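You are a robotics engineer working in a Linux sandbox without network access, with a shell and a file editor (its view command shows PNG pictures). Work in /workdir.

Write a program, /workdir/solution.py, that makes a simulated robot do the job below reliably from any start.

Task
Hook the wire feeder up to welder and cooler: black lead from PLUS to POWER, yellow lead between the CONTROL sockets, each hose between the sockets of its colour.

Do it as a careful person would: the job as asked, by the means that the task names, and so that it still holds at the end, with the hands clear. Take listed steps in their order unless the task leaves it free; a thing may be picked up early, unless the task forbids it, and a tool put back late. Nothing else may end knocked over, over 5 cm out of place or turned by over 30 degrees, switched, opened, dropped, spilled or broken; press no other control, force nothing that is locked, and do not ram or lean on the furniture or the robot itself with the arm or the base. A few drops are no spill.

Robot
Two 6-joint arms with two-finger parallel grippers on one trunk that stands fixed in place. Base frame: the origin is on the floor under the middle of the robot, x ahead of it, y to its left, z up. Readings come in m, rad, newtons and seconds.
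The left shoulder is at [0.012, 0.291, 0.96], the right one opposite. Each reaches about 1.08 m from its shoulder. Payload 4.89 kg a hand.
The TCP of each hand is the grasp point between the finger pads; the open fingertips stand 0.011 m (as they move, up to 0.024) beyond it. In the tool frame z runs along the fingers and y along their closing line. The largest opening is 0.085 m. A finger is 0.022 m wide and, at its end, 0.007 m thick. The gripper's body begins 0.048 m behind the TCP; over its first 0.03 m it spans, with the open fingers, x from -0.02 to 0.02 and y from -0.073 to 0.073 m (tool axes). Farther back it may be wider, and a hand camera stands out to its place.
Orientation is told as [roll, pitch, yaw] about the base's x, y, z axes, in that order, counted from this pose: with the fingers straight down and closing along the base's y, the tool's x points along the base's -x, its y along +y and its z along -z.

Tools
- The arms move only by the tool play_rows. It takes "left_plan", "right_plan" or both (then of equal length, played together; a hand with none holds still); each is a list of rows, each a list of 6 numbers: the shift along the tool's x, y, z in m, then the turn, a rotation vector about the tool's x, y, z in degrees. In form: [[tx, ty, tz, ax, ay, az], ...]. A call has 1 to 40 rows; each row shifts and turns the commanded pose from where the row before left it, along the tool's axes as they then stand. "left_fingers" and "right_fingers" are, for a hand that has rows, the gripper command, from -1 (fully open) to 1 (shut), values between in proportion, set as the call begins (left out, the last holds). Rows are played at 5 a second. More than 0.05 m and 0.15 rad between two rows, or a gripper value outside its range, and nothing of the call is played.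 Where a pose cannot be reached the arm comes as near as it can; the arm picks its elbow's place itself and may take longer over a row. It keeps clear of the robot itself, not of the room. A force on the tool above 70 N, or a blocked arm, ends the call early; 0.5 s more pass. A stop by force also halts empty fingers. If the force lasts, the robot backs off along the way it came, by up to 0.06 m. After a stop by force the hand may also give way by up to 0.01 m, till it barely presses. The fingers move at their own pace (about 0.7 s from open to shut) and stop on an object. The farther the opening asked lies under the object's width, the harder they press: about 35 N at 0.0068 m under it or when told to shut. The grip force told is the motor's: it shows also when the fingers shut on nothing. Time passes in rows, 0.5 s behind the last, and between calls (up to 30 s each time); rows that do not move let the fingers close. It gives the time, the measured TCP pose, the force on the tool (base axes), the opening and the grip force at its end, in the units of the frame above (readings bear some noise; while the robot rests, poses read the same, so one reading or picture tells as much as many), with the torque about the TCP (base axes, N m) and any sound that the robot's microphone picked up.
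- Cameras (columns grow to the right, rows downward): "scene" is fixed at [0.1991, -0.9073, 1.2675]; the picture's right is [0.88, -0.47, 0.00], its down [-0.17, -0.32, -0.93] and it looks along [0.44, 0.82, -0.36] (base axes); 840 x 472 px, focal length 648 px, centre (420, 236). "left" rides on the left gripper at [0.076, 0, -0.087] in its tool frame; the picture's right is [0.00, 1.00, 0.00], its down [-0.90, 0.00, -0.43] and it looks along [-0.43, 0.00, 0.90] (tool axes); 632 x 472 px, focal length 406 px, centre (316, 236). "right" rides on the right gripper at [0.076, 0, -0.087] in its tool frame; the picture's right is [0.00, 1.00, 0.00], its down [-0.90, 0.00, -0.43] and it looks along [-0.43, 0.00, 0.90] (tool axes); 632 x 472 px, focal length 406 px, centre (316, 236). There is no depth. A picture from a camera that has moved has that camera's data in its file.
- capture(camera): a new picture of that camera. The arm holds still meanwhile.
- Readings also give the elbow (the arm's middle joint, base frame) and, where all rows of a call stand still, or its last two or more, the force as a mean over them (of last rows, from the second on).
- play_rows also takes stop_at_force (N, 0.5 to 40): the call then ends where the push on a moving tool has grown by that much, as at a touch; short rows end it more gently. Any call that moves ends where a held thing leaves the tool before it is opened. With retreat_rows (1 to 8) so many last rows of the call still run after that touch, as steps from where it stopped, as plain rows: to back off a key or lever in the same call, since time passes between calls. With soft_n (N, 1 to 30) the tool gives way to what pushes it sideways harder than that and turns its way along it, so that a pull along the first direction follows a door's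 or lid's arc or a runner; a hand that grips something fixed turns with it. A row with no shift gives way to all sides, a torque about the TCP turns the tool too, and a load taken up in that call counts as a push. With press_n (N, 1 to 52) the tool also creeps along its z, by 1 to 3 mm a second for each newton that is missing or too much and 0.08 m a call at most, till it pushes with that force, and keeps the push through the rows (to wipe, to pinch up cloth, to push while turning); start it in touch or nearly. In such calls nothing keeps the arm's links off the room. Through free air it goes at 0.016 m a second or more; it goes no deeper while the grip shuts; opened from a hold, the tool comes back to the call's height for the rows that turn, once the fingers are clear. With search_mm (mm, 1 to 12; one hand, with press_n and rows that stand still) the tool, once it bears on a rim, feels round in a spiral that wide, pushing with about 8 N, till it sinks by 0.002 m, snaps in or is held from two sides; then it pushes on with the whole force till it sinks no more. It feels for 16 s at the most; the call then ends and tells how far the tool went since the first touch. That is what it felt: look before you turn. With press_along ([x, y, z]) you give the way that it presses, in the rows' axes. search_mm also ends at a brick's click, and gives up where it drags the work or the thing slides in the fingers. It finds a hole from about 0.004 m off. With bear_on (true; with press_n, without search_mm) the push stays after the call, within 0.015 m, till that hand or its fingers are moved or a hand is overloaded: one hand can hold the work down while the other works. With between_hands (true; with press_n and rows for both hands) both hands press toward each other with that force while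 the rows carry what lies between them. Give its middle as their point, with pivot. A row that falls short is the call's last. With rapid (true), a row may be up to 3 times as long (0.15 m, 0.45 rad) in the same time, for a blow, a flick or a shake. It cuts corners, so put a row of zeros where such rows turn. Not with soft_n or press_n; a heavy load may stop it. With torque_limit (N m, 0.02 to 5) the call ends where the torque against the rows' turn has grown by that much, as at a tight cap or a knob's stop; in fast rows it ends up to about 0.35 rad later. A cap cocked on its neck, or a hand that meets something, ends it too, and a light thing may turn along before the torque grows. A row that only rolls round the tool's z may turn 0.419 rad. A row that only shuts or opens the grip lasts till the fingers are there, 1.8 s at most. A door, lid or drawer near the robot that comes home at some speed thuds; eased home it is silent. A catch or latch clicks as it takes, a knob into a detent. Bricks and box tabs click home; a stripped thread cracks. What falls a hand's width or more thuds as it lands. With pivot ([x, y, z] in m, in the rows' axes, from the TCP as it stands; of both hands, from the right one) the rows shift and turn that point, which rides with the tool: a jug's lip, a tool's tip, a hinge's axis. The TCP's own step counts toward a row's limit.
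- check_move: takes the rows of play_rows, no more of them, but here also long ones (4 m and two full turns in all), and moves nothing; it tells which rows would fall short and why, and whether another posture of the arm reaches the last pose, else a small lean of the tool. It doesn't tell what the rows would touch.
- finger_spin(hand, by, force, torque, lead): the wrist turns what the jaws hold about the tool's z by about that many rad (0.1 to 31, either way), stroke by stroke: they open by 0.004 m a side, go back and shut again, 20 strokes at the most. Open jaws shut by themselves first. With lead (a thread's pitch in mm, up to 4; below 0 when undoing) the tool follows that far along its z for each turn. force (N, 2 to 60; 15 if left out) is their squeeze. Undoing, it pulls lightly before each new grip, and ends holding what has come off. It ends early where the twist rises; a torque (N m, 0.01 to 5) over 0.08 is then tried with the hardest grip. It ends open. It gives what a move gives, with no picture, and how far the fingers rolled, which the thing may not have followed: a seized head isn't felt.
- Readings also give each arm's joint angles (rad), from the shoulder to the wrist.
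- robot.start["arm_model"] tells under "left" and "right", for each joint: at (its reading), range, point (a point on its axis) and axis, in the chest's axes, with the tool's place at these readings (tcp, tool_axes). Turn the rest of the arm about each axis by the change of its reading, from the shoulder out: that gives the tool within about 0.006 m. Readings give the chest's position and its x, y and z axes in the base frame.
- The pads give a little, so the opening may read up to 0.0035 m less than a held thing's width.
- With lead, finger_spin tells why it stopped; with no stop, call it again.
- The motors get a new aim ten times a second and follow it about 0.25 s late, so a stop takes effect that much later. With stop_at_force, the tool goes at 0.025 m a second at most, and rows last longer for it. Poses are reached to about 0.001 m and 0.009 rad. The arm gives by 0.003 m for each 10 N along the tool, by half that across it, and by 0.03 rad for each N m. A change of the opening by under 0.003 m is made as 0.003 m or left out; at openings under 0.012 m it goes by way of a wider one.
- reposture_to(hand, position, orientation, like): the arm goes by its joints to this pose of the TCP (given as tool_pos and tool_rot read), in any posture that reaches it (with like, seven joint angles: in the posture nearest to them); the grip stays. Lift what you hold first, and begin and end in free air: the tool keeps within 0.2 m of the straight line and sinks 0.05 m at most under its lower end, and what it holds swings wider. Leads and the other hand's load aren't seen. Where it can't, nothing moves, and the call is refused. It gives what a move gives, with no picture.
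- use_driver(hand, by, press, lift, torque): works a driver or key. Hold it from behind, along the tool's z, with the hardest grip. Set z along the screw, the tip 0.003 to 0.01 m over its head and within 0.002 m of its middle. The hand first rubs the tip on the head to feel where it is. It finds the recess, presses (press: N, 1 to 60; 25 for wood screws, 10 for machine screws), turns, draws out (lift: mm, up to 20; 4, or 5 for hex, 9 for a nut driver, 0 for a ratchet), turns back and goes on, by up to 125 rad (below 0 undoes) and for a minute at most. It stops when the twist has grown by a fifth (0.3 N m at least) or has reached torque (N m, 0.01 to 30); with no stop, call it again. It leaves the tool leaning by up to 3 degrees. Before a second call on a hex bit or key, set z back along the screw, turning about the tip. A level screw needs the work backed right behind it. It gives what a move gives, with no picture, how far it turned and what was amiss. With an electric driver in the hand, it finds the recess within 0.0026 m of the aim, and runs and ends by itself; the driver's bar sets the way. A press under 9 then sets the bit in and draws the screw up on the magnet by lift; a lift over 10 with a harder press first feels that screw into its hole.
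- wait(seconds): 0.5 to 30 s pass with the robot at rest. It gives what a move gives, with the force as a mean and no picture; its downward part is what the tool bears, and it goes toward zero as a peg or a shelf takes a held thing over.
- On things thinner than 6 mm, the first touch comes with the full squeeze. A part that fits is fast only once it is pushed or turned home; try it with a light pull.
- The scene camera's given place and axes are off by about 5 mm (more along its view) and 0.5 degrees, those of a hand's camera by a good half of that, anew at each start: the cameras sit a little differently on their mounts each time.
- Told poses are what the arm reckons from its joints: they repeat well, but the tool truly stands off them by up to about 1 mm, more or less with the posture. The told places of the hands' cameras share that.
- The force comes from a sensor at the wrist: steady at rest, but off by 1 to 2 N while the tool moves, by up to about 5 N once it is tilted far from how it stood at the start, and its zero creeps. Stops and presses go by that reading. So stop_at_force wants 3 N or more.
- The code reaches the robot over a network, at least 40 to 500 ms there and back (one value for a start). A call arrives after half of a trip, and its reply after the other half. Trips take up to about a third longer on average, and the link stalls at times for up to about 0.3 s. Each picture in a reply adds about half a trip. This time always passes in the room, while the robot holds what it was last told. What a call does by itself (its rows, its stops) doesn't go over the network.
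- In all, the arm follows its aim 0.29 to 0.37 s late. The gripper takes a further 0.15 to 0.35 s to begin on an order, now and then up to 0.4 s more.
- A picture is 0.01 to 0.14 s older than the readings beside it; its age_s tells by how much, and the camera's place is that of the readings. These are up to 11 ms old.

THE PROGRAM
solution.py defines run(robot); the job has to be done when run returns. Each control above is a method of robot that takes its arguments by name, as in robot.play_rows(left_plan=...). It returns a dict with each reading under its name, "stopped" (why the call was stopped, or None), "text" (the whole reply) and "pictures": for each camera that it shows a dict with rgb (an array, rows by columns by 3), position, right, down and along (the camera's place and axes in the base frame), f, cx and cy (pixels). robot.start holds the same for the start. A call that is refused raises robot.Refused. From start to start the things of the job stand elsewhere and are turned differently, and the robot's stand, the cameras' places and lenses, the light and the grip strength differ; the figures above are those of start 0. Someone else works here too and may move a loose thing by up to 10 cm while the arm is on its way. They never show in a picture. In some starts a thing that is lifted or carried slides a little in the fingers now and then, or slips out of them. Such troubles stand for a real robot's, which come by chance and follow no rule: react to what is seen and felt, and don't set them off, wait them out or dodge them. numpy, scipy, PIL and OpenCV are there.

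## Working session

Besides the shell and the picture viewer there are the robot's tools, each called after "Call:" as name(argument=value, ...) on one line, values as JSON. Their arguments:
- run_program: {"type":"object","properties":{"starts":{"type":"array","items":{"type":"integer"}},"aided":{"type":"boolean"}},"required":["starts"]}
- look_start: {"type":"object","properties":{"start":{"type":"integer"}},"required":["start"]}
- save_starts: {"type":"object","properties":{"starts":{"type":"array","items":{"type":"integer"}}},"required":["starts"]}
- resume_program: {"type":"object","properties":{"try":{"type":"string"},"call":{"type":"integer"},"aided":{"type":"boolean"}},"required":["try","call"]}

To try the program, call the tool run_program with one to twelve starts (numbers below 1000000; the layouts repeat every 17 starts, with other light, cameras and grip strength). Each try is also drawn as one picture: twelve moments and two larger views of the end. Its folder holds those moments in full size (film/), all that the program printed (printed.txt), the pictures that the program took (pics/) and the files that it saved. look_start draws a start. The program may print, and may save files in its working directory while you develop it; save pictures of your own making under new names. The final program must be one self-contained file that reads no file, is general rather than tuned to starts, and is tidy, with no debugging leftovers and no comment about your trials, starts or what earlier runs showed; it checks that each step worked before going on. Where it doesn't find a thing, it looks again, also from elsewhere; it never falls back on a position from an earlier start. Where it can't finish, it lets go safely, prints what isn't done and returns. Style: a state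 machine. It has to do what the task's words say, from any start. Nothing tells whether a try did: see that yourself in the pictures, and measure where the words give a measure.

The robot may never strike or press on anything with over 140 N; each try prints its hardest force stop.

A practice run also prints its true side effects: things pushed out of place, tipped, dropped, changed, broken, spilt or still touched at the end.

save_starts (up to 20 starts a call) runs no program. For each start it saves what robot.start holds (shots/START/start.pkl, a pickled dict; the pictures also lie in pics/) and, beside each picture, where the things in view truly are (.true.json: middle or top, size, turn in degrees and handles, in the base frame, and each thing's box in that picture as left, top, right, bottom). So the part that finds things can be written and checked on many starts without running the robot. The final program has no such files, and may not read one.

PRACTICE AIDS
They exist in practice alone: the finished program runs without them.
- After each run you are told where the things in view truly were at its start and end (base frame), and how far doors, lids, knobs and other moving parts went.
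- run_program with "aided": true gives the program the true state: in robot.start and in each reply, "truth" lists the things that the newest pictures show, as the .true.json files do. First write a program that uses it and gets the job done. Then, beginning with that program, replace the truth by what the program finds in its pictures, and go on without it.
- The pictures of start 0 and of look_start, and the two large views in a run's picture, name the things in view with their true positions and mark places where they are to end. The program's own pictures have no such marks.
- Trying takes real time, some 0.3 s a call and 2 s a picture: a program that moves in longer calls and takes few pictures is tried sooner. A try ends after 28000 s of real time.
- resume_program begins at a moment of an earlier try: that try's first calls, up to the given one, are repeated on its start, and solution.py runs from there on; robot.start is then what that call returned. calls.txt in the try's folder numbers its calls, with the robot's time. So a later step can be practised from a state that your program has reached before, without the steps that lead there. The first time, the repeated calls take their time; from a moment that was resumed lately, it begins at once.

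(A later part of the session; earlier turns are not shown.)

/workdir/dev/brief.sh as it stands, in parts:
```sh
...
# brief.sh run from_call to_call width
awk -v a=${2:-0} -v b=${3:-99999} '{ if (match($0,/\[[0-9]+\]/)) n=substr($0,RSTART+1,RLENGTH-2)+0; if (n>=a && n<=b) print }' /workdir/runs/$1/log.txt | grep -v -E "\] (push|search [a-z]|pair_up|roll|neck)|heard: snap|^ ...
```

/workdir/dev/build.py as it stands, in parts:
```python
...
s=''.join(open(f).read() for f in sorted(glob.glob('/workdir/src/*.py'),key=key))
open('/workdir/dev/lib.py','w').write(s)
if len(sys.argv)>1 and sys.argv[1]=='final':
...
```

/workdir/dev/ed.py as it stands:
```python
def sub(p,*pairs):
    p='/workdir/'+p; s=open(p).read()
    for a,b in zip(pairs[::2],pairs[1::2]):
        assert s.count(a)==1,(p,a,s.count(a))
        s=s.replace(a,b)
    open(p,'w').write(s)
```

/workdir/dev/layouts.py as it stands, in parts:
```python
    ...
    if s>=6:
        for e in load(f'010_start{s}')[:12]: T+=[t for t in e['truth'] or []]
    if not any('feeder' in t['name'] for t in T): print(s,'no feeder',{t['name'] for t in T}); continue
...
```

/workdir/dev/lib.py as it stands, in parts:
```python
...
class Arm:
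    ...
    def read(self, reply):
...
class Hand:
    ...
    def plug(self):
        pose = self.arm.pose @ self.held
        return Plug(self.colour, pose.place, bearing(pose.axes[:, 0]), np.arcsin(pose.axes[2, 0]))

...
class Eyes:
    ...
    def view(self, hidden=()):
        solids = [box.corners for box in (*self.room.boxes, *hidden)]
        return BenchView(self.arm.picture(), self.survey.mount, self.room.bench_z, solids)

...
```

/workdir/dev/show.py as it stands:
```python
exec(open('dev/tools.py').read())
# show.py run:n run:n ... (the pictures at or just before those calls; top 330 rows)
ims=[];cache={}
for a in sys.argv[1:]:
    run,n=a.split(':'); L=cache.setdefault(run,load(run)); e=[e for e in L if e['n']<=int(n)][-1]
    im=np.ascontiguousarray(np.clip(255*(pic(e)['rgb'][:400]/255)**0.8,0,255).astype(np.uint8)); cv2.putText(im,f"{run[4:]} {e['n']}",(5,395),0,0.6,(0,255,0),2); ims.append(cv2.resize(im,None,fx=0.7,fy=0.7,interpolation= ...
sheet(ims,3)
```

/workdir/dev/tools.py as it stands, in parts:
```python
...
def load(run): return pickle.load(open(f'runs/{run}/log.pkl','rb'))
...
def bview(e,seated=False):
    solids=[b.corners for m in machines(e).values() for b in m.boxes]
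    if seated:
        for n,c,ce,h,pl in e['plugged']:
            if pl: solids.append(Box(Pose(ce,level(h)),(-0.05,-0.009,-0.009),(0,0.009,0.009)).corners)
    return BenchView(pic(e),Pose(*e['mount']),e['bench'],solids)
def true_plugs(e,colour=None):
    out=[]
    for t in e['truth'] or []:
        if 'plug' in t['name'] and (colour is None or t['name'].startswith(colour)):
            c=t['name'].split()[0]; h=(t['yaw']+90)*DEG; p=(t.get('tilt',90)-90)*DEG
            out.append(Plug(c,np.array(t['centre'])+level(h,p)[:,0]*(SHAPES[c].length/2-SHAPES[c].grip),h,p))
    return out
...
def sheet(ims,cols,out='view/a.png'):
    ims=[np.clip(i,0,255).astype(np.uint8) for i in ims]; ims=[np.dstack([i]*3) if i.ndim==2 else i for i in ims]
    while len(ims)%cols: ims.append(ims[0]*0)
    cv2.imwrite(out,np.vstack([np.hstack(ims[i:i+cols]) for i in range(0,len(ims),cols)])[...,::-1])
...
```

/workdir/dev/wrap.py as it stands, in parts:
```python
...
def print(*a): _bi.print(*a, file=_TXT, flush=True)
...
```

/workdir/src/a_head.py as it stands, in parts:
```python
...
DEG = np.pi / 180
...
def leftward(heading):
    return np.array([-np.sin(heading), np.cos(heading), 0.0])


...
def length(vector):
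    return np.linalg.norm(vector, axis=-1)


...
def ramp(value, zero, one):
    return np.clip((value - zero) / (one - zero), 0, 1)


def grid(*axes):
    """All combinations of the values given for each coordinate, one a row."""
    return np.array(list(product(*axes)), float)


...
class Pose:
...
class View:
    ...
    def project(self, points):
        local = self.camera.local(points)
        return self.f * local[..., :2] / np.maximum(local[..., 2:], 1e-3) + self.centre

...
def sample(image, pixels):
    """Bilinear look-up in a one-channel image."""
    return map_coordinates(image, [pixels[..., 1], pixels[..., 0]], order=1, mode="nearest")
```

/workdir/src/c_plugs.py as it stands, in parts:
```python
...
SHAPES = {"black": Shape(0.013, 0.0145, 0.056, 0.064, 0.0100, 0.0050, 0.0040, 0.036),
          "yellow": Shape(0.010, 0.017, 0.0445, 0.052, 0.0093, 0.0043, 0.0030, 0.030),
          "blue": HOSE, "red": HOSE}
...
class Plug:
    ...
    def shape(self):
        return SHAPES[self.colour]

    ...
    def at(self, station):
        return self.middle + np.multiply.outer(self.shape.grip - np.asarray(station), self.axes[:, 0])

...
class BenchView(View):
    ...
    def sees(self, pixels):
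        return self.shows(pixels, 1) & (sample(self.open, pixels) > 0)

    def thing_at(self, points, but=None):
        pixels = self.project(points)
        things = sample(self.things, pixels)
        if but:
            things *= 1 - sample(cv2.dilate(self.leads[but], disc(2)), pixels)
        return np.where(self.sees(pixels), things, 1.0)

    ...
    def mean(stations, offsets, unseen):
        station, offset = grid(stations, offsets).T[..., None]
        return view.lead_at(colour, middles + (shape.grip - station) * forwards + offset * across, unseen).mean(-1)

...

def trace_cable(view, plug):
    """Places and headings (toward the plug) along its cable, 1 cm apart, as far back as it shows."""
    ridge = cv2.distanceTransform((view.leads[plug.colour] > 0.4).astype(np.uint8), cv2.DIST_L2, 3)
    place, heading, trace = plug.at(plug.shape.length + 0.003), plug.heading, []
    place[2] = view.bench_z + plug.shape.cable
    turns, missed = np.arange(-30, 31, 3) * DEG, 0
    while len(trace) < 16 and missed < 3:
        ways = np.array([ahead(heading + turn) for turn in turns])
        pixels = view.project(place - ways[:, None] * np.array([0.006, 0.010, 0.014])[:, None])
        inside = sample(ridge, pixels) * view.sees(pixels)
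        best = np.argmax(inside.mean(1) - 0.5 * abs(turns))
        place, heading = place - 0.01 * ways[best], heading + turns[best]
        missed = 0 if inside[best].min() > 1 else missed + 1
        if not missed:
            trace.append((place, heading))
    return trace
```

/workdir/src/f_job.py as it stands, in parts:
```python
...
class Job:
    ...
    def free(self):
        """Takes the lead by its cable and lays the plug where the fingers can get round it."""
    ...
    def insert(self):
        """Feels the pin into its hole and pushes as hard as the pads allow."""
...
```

View /workdir/view/a.png

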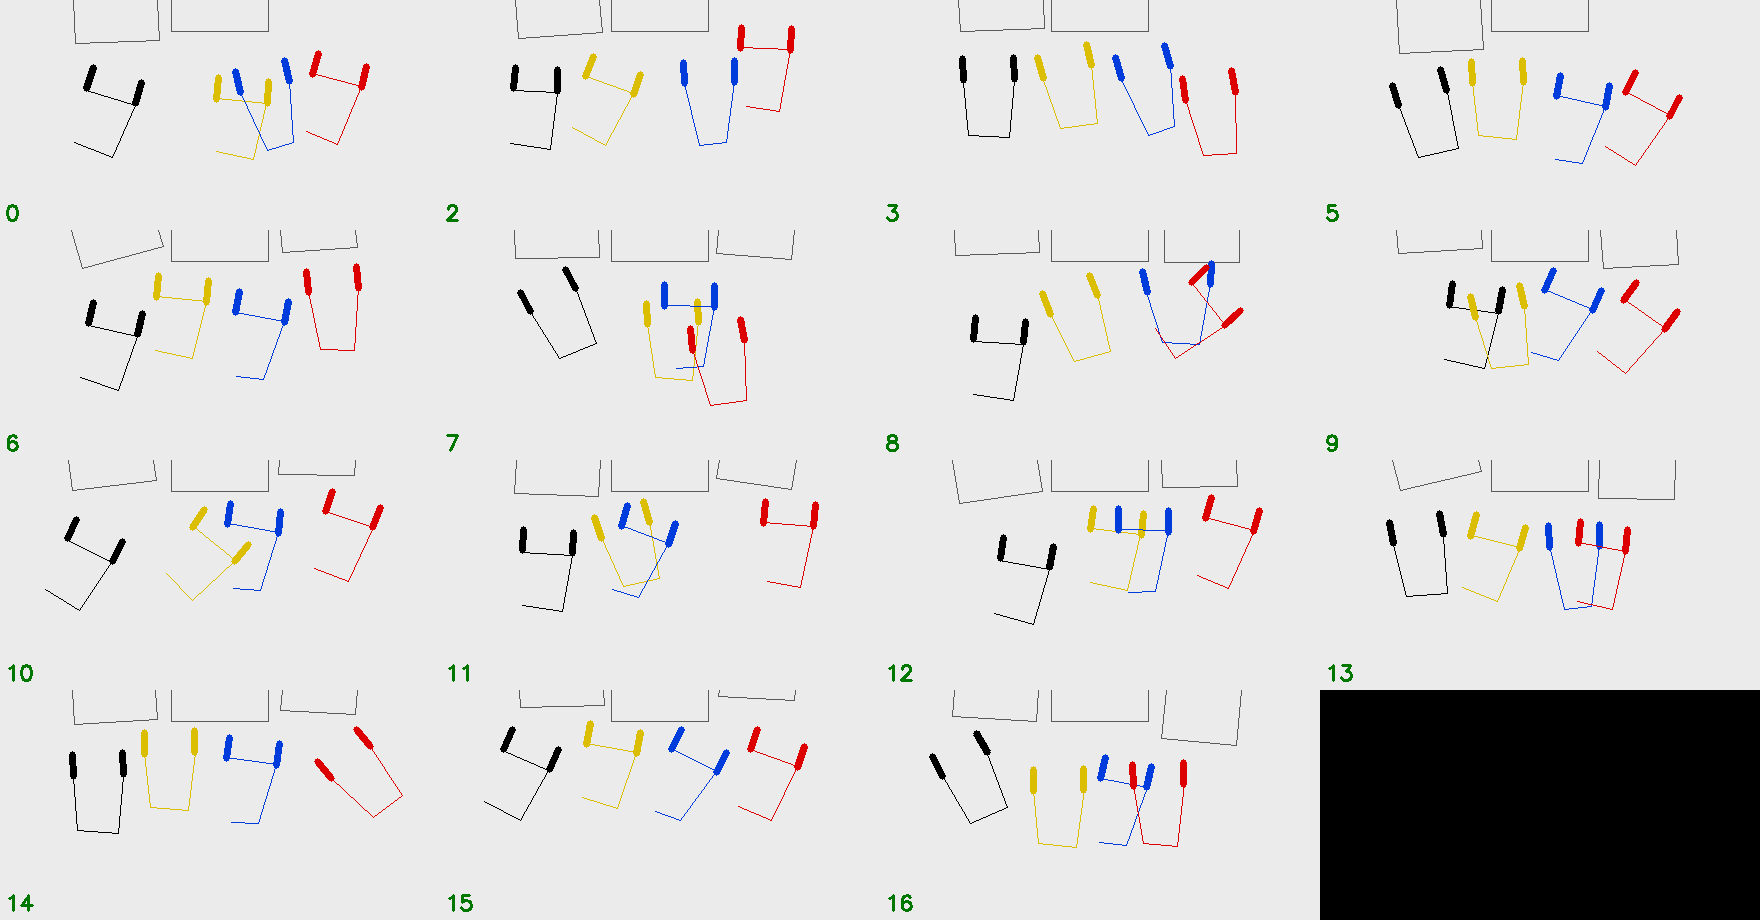

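```bash
cd /workdir; grep -n -E "^\[|stop|pair_up|cable|setback|plug_grip" runs/010_start7/log.txt | sed -n '/\[29[0-9]\]/,/\[40[0-9]\]/p' | grep -v snap | cut -c1-170 | head -40; python3 dev/show.py 010_start7:302 010_start7:306 010_start7:326 010_start7:345 010_start7:363 010_start7:384
```

```text
162:[299] t=602 insert -> CHOOSE
164:   [302] pair_up feeder IN; blue sc 1.00 at [-36, 15, 8] f.IN h -48 p -0 err [0.6, -0.8, 0.0] h 0.5 p 0.0
166:   [306] plug_grip None
167:[306] t=616 find -> FREE
168:   [308] cable grip open 19 lean 6 clutter 0.09 96.3 blue sc 1.00 at [-90, 6, 8] f.IN h -1 p 0 err [-28.6, -47.4, 0.0] h 47.5 p 0.0
170:   [314] cable opening 6.1
171:   [316] stop: stopped in row 19 (right hand): the force on the tool changed by as mu heard: None 
173:[319] t=648 free -> CHOOSE
175:   [322] pair_up feeder IN; blue sc 0.74 at [-53, 40, 8] f.IN h -23 p -0 err [0.4, 0.3, -1.3] h -2.8 p -4.0
177:   [326] plug_grip grip open 28 lean 28 clutter 0.06
178:[326] t=664 find -> GRIP
181:[335] t=682 take -> CARRY
182:   [336] stop: stopped in row 8 (right hand): the force on the tool changed by as muc heard: None 
184:[336] t=684 carry -> PUT_BACK
185:[338] t=689 put_back -> CHOOSE
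187:   [341] pair_up feeder IN; blue sc 0.99 at [-54, 46, 8] f.IN h -22 p -0 err [1.9, 0.2, -1.3] h 0.4 p -5.0
189:   [345] plug_grip grip open 28 lean 13 clutter 0.00
190:[345] t=703 find -> GRIP
193:[351] t=716 take -> CARRY
194:   [352] stop: stopped in row 5 (right hand): the force on the tool changed by as muc heard: None 
196:[352] t=718 carry -> PUT_BACK
197:   [353] stop: stopped in row 2 (right hand): the force on the tool changed by as muc heard: None 
198:[356] t=725 put_back -> CHOOSE
200:   [359] pair_up cooler SUPPLY; blue sc 0.96 at [-135, 55, 8] c.SUPPLY h -30 p -0 err [0.5, -0.7, 0.0] h 0.0 p 0.0
202:   [363] plug_grip grip open 22 lean 18 clutter 0.20
203:[363] t=739 find -> FREE
204:   [365] cable grip open 19 lean 6 clutter 0.00 67.6 blue sc 0.68 at [-90, -3, 8] c.SUPPLY h 3 p 0 err [69.0, -27.6, 0.0] h 33.5 p 0.0
206:   [372] cable opening 6.5
208:[377] t=771 free -> CHOOSE
210:   [380] pair_up cooler SUPPLY; blue sc 1.00 at [-89, 6, 8] c.SUPPLY h -8 p -0 err [-0.1, -0.1, 0.0] h -0.4 p 0.0
212:   [384] plug_grip grip open 28 lean 18 clutter 0.00
213:[384] t=784 find -> GRIP
216:[393] t=801 take -> CARRY
217:[395] t=807 carry -> AIM
220:[401] t=817 aim -> INSERT
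```

View /workdir/view/a.png

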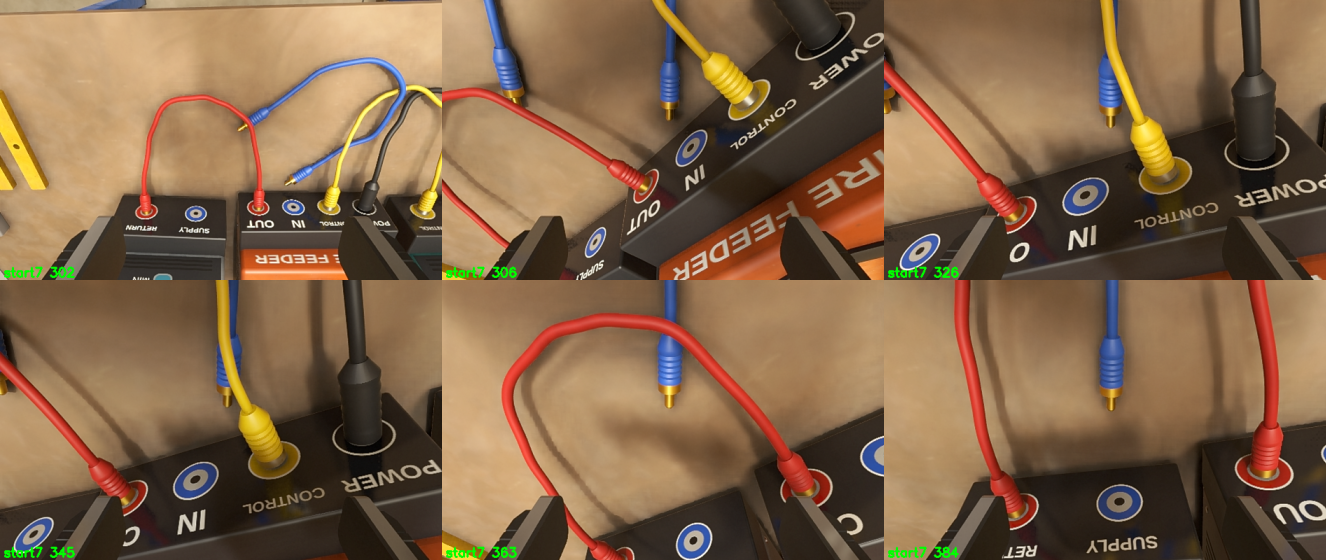

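```bash
cd /workdir; grep -E "pair_up|cable|setback|plug_grip|touch|stop:" runs/010_start10/log.txt | grep -v snap | sed -E 's/ err .*//; s/^ +//' | cut -c1-130 | sed -n 7,42p; python3 - <<'E'
exec(open('dev/tools.py').read())
L=load('010_start10'); print([(e['n'],e['state']) for e in L if 100<e['n']<260])
E
```

```text
[109] pair_up welder CONTROL; yellow sc 1.00 at [-67, 25, 9] f.CONTROL h -32 p -0
[113] plug_grip grip open 31 lean 18 clutter 0.00
[117] touch True 39.9
[121] pair_up welder CONTROL; yellow sc 1.00 at [-68, 25, 9] f.CONTROL h -32 p 0
[125] plug_grip grip open 25 lean 18 clutter 0.02
[131] touch True 28.5
[135] pair_up welder CONTROL; yellow sc 1.00 at [-67, 25, 9] f.CONTROL h -32 p 0
[139] plug_grip grip open 31 lean 18 clutter 0.00
[141] cable grip open 18 lean 22 clutter 0.09 57.2 yellow sc 0.99 at [-83, 4, 9] f.CONTROL h 2 p 0
[147] touch True 16.8
yellow lead: no place to take the cable
[151] pair_up feeder CONTROL; yellow sc 1.00 at [-149, -78, 9] f.CONTROL h -39 p -0
[155] plug_grip grip open 31 lean 18 clutter 0.00
[162] touch True -1.0
[187] pair_up welder CONTROL; yellow sc 0.92 at [-47, 43, 9] f.CONTROL h -27 p -0
[191] plug_grip grip open 31 lean 28 clutter 0.00
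[197] touch True 34.0
[201] pair_up welder CONTROL; yellow sc 1.00 at [-47, 43, 9] f.CONTROL h -29 p 0
[205] plug_grip grip open 31 lean 28 clutter 0.01
[211] touch True 37.1
[215] pair_up welder CONTROL; yellow sc 0.79 at [-47, 43, 9] f.CONTROL h -32 p 0
[219] plug_grip grip open 31 lean 28 clutter 0.00
[221] cable grip open 18 lean 6 clutter 0.42 117.7 yellow sc 0.67 at [-95, -46, 9] w.CONTROL h -5 p 0
[228] touch True 9.8
yellow lead: no place to take the cable
[234] pair_up welder CONTROL; yellow sc 0.99 at [-43, 52, 9] f.CONTROL h -23 p -0
[238] plug_grip grip open 31 lean 18 clutter 0.00
[241] touch True 35.7
[245] pair_up welder CONTROL; yellow sc 0.78 at [-44, 51, 9] f.CONTROL h -21 p -0
[249] plug_grip grip open 31 lean 18 clutter 0.00
[255] touch True 35.1
[261] pair_up welder CONTROL; yellow sc 0.94 at [-43, 51, 9] f.CONTROL h -25 p -0
[265] plug_grip grip open 31 lean 18 clutter 0.00
[267] cable grip open 12 lean 6 clutter 0.04 69.1 yellow sc 0.56 at [-94, -38, 9] w.CONTROL h -5 p 0
[273] touch True 14.8
yellow lead: no place to take the cable
[(109, 'find'), (111, 'find'), (113, 'find'), (121, 'find'), (123, 'find'), (125, 'find'), (135, 'find'), (137, 'find'), (139, 'find'), (141, 'free'), (151, 'find'), (153, 'find'), (155, 'find'), (167, 'aim'), (187, 'find'), (189, 'find'), (191, 'find'), (201, 'find'), (203, 'find'), (205, 'find'), (215, 'find'), (217, 'find'), (219, 'find'), (221, 'free'), (232, 'find'), (234, 'find'), (236, 'find'), (238, 'find'), (245, 'find'), (247, 'find'), (249, 'find'), (259, 'find')]
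```

```bash
cd /workdir; python3 - <<'E'
exec(open('dev/tools.py').read())
L={e['n']:e for e in load('010_start10')}
ims=[];th=[]
for n in (109,111,113,141,221,219):
    v=bview(L[n]); ims.append(cv2.resize(255*(v.rgb[:300]/255)**0.8,None,fx=.7,fy=.7,interpolation=cv2.INTER_AREA))
    m=np.dstack([v.leads['yellow']+v.leads['red'],v.leads['yellow']+v.leads['black'],v.leads['blue']+v.leads['black']])*255; m[v.open==0]=70
    th.append(cv2.resize(m[:300],None,fx=.7,fy=.7,interpolation=cv2.INTER_AREA))
sheet(ims[:3]+th[:3]+ims[3:]+th[3:],3)
E
```

```text
(no output)
```

View /workdir/view/a.png

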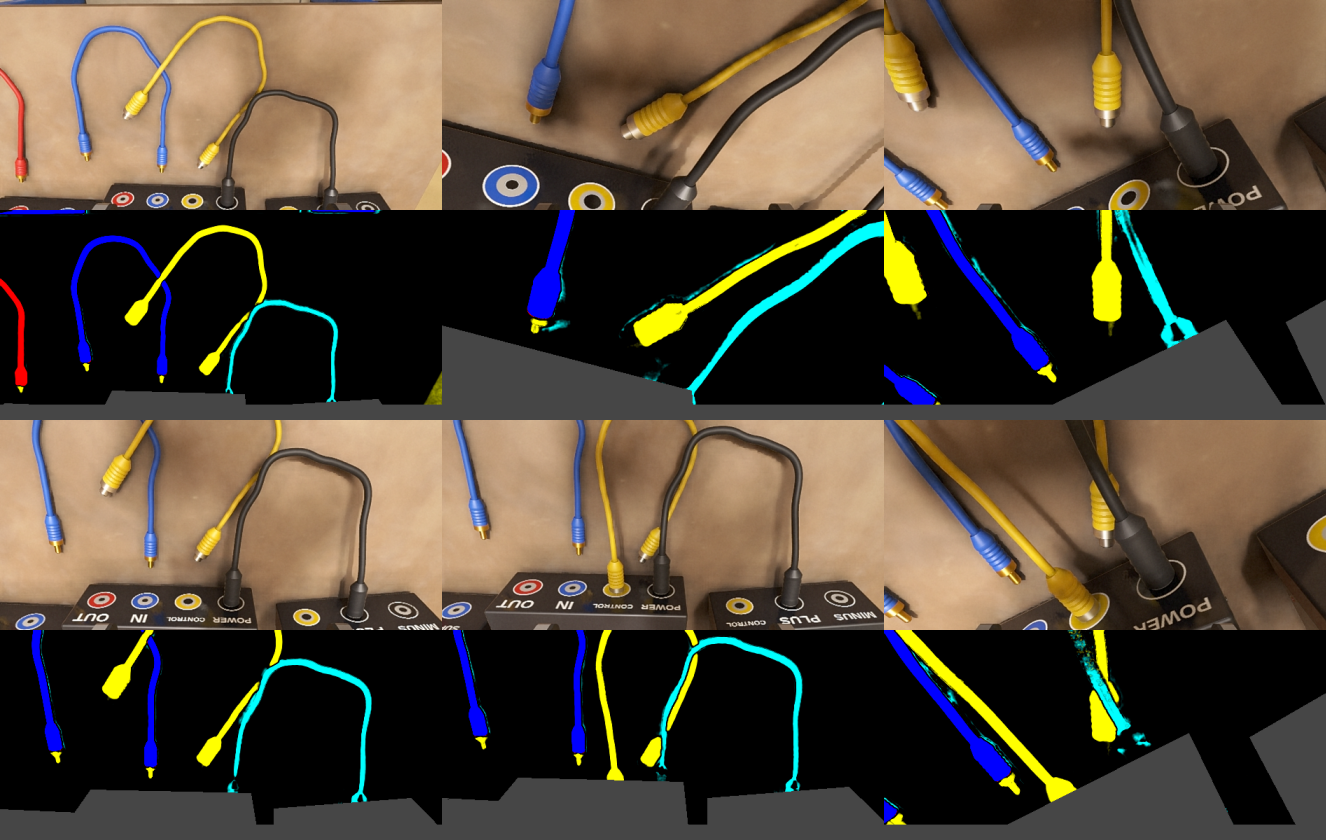

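```bash
cd /workdir; grep -E "search|likeness|lead:" runs/010_start10/log.txt | grep -v "search [0-9-]" | sed -E 's/ err [^;]*//g; s/^ +//' | cut -c1-130 | tail -42 | head -34; grep -h -o "stop: .*heard" runs/0{09,10}*/log.txt | sed -E 's/row [0-9]+/row N/' | sort | uniq -c;  grep -h -o "heard: .*" runs/0{09,10}*/log.txt | sort | uniq -c
```

```text
[578] search yellow sc 0.98 at [-42, 64, 9] f.CONTROL h -18 p 0
[582] likeness 0.9098126 yellow sc 0.20 at [-42, 64, 9] f.CONTROL h -18 p -0
yellow lead: the plug did not show at a close look
[585] search yellow sc 0.98 at [-42, 65, 9] f.CONTROL h -15 p -0
[589] likeness 1.0 yellow sc 0.76 at [-42, 64, 9] f.CONTROL h -17 p -0
yellow lead: a finger landed on something
[601] search yellow sc 0.94 at [-42, 65, 9] f.CONTROL h -17 p -0
[605] likeness 0.5144155 yellow sc 0.23 at [-45, 62, 9] f.CONTROL h -0 p -0
yellow lead: the plug did not show at a close look
[612] search yellow sc 0.98 at [-42, 65, 9] f.CONTROL h -17 p -0
[616] likeness 1.0 yellow sc 0.70 at [-42, 64, 9] f.CONTROL h -17 p 0
yellow lead: a finger landed on something
[625] search yellow sc 0.97 at [-42, 65, 9] f.CONTROL h -15 p -0
[629] likeness 0.89855844 yellow sc 0.18 at [-42, 64, 9] f.CONTROL h -18 p -0
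yellow lead: the plug did not show at a close look
[669] search yellow sc 0.89 at [-42, 64, 9] f.CONTROL h -11 p -0
[673] likeness 0.49684307 yellow sc 0.22 at [-47, 62, 9] f.CONTROL h 7 p -11
yellow lead: the plug did not show at a close look
[680] search yellow sc 0.97 at [-42, 65, 9] f.CONTROL h -17 p 0
[684] likeness 1.0 yellow sc 0.76 at [-42, 64, 9] f.CONTROL h -17 p -0
yellow lead: a finger landed on something
[694] search yellow sc 0.98 at [-43, 65, 9] f.CONTROL h -15 p -0
[698] likeness 0.91888356 yellow sc 0.24 at [-42, 64, 9] f.CONTROL h -18 p 0
yellow lead: the plug did not show at a close look
[703] search yellow sc 0.81 at [-42, 64, 9] f.CONTROL h -11 p -0
[707] likeness 1.0 yellow sc 0.73 at [-42, 64, 9] f.CONTROL h -17 p -0
yellow lead: a finger landed on something
[721] search yellow sc 0.98 at [-42, 64, 9] f.CONTROL h -17 p -0
[725] likeness 0.91700673 yellow sc 0.26 at [-42, 64, 9] f.CONTROL h -18 p 0
yellow lead: the plug did not show at a close look
[728] search yellow sc 0.98 at [-42, 65, 9] f.CONTROL h -15 p -0
[732] likeness 1.0 yellow sc 0.74 at [-42, 64, 9] f.CONTROL h -17 p -0
yellow lead: a finger landed on something
[744] search yellow sc 0.88 at [-42, 64, 9] f.CONTROL h -12 p -0
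    127 stop: None heard
     21 stop: stopped in row N (right hand): it sank and bears again, or is held fro heard
      2 stop: stopped in row N (right hand): the force on the tool changed by as mu heard
     18 stop: stopped in row N (right hand): the force on the tool changed by as muc heard
      2 stop: stopped in row N (right hand): the held thing left the tool; the comm heard
      1 stop: stopped in row N (right hand): the held thing left the tool; the comma heard
     51 heard: None 
    119 heard: snap 
      1 heard: thud 
```

```bash
cd /workdir; for f in $(grep -l -E "left the tool|thud" runs/0{09,10}*/log.txt); do echo == $f; grep -B5 -A8 -E "left the tool|thud" $f | sed -E 's/ err [^;]*//g; s/^ +//' | cut -c1-140; done
```

```text
== runs/010_start15/log.txt
[189] cable grip open 18 lean 6 clutter 0.00 50.0 yellow sc 0.98 at [-90, 22, 9] f.CONTROL h -1 p 0
[196] touch True -1.2
[198] cable opening 5.1
yellow lead: the plug lay hemmed in
[203] t=414 free -> CHOOSE
[204] stop: None heard: thud 
[206] search yellow sc 1.00 at [-87, -23, 9] f.CONTROL h -42 p 0
[206] pair_up feeder CONTROL; yellow sc 1.00 at [-87, -23, 9] f.CONTROL h -42 p 0
[210] likeness 1.0 yellow sc 0.66 at [-89, -23, 9] f.CONTROL h -42 p 0
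[210] plug_grip grip open 31 lean 28 clutter 0.40
[210] t=428 find -> FREE
[212] cable grip open 18 lean 22 clutter 0.00 96.1 yellow sc 0.66 at [-90, 17, 9] f.CONTROL h -1 p 0
[219] touch True -1.1
[221] cable opening 4.3
== runs/010_start6/log.txt
[383] plug_grip grip open 28 lean 18 clutter 0.00
[383] t=762 find -> GRIP
[390] touch True -0.3
[392] opening 15.6
[392] t=778 take -> CARRY
[393] stop: stopped in row 6 (right hand): the held thing left the tool; the comma heard: None 
blue hose: the carry failed
[393] t=780 carry -> PUT_BACK
[395] t=784 put_back -> CHOOSE
[398] search blue sc 1.00 at [-113, 22, 8] c.SUPPLY h -34 p -0
[398] pair_up cooler SUPPLY; blue sc 1.00 at [-113, 22, 8] c.SUPPLY h -34 p -0
[402] likeness 1.0 blue sc 1.00 at [-113, 23, 8] c.SUPPLY h -33 p 0
[402] plug_grip grip open 28 lean 18 clutter 0.00
[402] t=798 find -> GRIP
== runs/010_start8/log.txt
[354] plug_grip grip open 22 lean 18 clutter 0.00
[354] t=685 find -> GRIP
[361] touch True -0.2
[363] opening 16.0
[363] t=701 take -> CARRY
[364] stop: stopped in row 11 (right hand): the held thing left the tool; the comm heard: None 
blue hose: the carry failed
[364] t=703 carry -> PUT_BACK
[366] t=707 put_back -> CHOOSE
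[369] search blue sc 1.00 at [-71, -8, 8] c.SUPPLY h -7 p -0; blue sc 1.00 at [-76, -34, 8] f.IN h 7 p -0
[369] pair_up feeder IN; blue sc 1.00 at [-76, -34, 8] f.IN h 7 p -0
[373] likeness 1.0 blue sc 1.00 at [-76, -34, 8] f.IN h 7 p 0
[373] plug_grip grip open 25 lean 18 clutter 0.00
[373] t=718 find -> GRIP
--
[409] plug_grip grip open 28 lean 18 clutter 0.00
[409] t=782 find -> GRIP
[414] touch True -0.1
[416] opening 15.6
[416] t=795 take -> CARRY
[417] stop: stopped in row 14 (right hand): the held thing left the tool; the comm heard: None 
blue hose: the carry failed
[417] t=799 carry -> PUT_BACK
[419] t=803 put_back -> CHOOSE
[422] search blue sc 1.00 at [-98, 11, 8] c.SUPPLY h -36 p -0
[422] pair_up cooler SUPPLY; blue sc 1.00 at [-98, 11, 8] c.SUPPLY h -36 p -0
[426] likeness 1.0 blue sc 1.00 at [-99, 11, 8] c.SUPPLY h -35 p 0
[426] plug_grip grip open 28 lean 18 clutter 0.00
[426] t=816 find -> GRIP
```

```bash
cd /workdir; cp -r src dev/src_v010; cat dev/t_exam.py; cat > /tmp/e1.py <<'E'
import sys; sys.path.insert(0,'/workdir/dev')
from ed import sub
s=open('/workdir/src/c_plugs.py').read()
i=s.index('def trace_cable(')
s=s[:i]+'''def trace_cable(view, plug):
    """Places and headings (toward the plug) along its cable, 1 cm apart, where it shows: of many smooth
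    lines, the one that keeps best to the cable. It may pass under other leads."""
    ridge = ramp(cv2.distanceTransform((view.leads[plug.colour] > 0.4).astype(np.uint8), cv2.DIST_L2, 3), 0, 3) * view.open
    reward = np.maximum(ridge, 0.4 * view.things * view.open)
    places = np.array([[np.r_[plug.at(plug.shape.length)[:2], view.bench_z + plug.shape.cable]]])
    headings, scores = np.array([[plug.heading]]), np.zeros(1)
    for _ in range(20):
        line, turn = grid(range(len(scores)), np.arange(-28, 29, 4) * DEG).T
        line = line.astype(int)
        heading = headings[line, -1] + turn
        place = places[line, -1] - 0.01 * np.column_stack([np.cos(heading), np.sin(heading), 0 * heading])
        score = scores[line] + sample(reward, view.project(place)) - 2 * turn ** 2
        keep = np.argsort(-score)
        keep = keep[np.sort(np.unique(np.round(np.c_[place / 0.001, heading / 0.1])[keep], axis=0, return_index=True)[1])[:300]]
        places, headings = np.hstack([places[line], place[:, None]])[keep], np.c_[headings[line], heading][keep]
        scores = score[keep]
    pixels = view.project(places[0])
    shows = view.sees(pixels) & (sample(ridge, pixels) > 0.5)
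    return [(places[0, k], headings[0, k:k + 2].mean()) for k in np.flatnonzero(shows) if k >= 2]


def occupied(views, points, but=None):
    """How sure it is that a lead, of another colour than `but`, is at each point: no view may show it free."""
    return np.min([view.thing_at(points, but) for view in views], 0)

'''
open('/workdir/src/c_plugs.py','w').write(s)
E
python3 /tmp/e1.py; cat > dev/t_trace.py <<'E'
exec(open('dev/tools.py').read())
ims=[]
for run in sorted(glob.glob('runs/010*'))+sorted(glob.glob('runs/009*')):
    L=load(run[5:]); 
    for k,e in enumerate(L):
        if e['state']=='free' and len(ims)<20 and (run[-2:]!='10' or e['n']<300):
            v=bview(e); prev=L[k-1]
            c=e['colour']; T=true_plugs(e,c)
            cam=Pose(*prev['pose']); p=min(T,key=lambda p:length((p.middle-cam.place)[:2]))
            t=time.time(); tr=trace_cable(v,p); t=time.time()-t
            im=np.ascontiguousarray(np.clip(255*(v.rgb[:290]/255)**0.8,0,255).astype(np.uint8))
            for q,h in tr:
                a,b=v.project(np.array([q-0.006*leftward(h),q+0.006*leftward(h)])).astype(int); cv2.line(im,tuple(a.tolist()),tuple(b.tolist()),(0,255,0),1)
            cv2.putText(im,f"{run[9:]} {e['n']} {t:.2f}",(5,285),0,0.6,(0,255,0),2); ims.append(cv2.resize(im,None,fx=.65,fy=.65,interpolation=cv2.INTER_AREA))
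sheet(ims,4)
E
python3 dev/t_trace.py
```

```text
exec(open('dev/tools.py').read())
rows=[]
for run in sys.argv[1:]:
    L=load(run); done=set()
    for i in range(2,len(L)):
        o,a,b=L[i-2:i+1]
        if not all(e['state']=='find' for e in (o,a,b)) or o['pose'][0][2]<1.0 or a['pose'][0][2]>0.98 or b['pose'][0][2]>0.98: continue
        c=b['colour']; vb=bview(b); T=true_plugs(b,c)
        if not T: continue
        t=min(T,key=lambda t:length(vb.project(t.middle)-[316,130]))
        key=(c,*np.round(t.middle,2))
        if key in done: continue
        done.add(key); vo=bview(o,True); va=bview(a); t0=time.time()
        P=find_plugs(vo,c)
        if not P: print(run,b['n'],c,'none'); continue
        g=min(P,key=lambda p:length(vo.project(p.middle)-vo.project(t.middle)))
        p1=triangulate(vo,va,g); free=fit_plug([va,vb],p1,ANYWHERE); p=settle_plug([va,vb],p1)
        f=lambda p:f"{p.score:.2f} {np.round(t.pose.local(p.middle)*1e3,1)} {wrap(p.heading-t.heading)/DEG:.0f} {(p.pitch-t.pitch)/DEG:.1f}"
        if c=='black' or p.score<0.8 or abs(t.pitch)>0.03 or t.middle[2]>0.752:
            print(run[2:],b['n'],c[:3],f"z{(t.middle[2]-0.74-t.shape.radius)*1e3:.0f} p{t.pitch/DEG:.0f} | {g.score:.2f} | {f(p1)} | {f(free)} | {f(p)} {time.time()-t0:.1f}s")
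```

View /workdir/view/a.png

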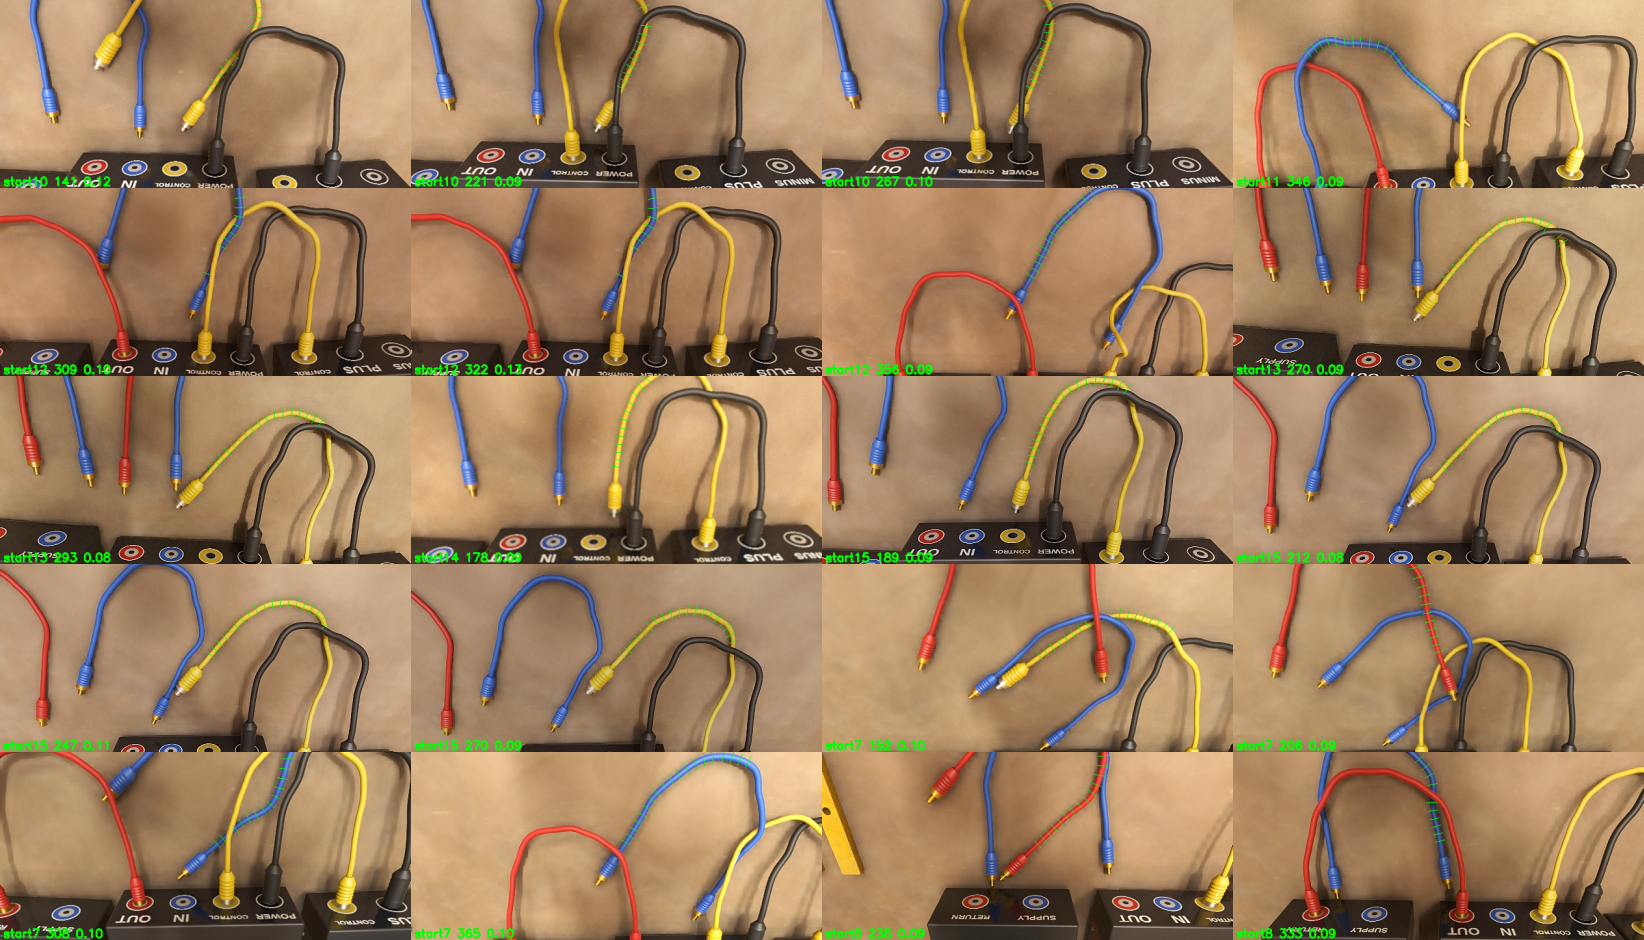

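```bash
cd /workdir; cat > /tmp/len.py <<'E'
exec(open('dev/tools.py').read())
src=open('src/c_plugs.py').read(); i=src.index('def trace_cable('); j=src.index('def occupied')
exec(src[i:j].replace('range(20)','range(55)'))
for s in (6,9,10,13,14,15,16):
    L=load(f'010_start{s}'); e=[e for e in L if e['state']=='find'][0]; out=[]
    for e in [e for e in L if e['pose'][0][2]>1.0 and e['state']=='find'][:12]:
        v=bview(e)
        for c in SHAPES:
            T=[t for t in true_plugs(e,c) if t.middle[2]<0.755]
            if len(T)==2:
                tr=trace_cable(v,T[0]); 
                if len(tr)>20:
                    P=np.array([T[0].at(T[0].shape.length)]+[p for p,h in tr]); d=length((P-T[1].at(T[1].shape.length))[:,:2]); k=d.argmin()
                    if d[k]<0.008: out.append((c[:3],round(length(np.diff(P[:k+1,:2],axis=0)).sum(),2)))
    print(s,sorted(set(out)))
E
python3 /tmp/len.py | sed 's/np.float64//g'
```

```text
6 [('red', (0.38)), ('yel', (0.37))]
9 [('bla', (0.36)), ('blu', (0.37)), ('blu', (0.38)), ('blu', (0.39)), ('red', (0.38)), ('yel', (0.37))]
10 [('blu', (0.38)), ('red', (0.38)), ('yel', (0.37))]
13 [('bla', (0.36)), ('blu', (0.38)), ('red', (0.38)), ('yel', (0.37))]
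14 [('bla', (0.36)), ('blu', (0.38)), ('red', (0.38)), ('yel', (0.37))]
15 [('bla', (0.36)), ('blu', (0.37)), ('blu', (0.38)), ('red', (0.38)), ('yel', (0.37))]
16 [('bla', (0.36)), ('blu', (0.38)), ('red', (0.38))]
```

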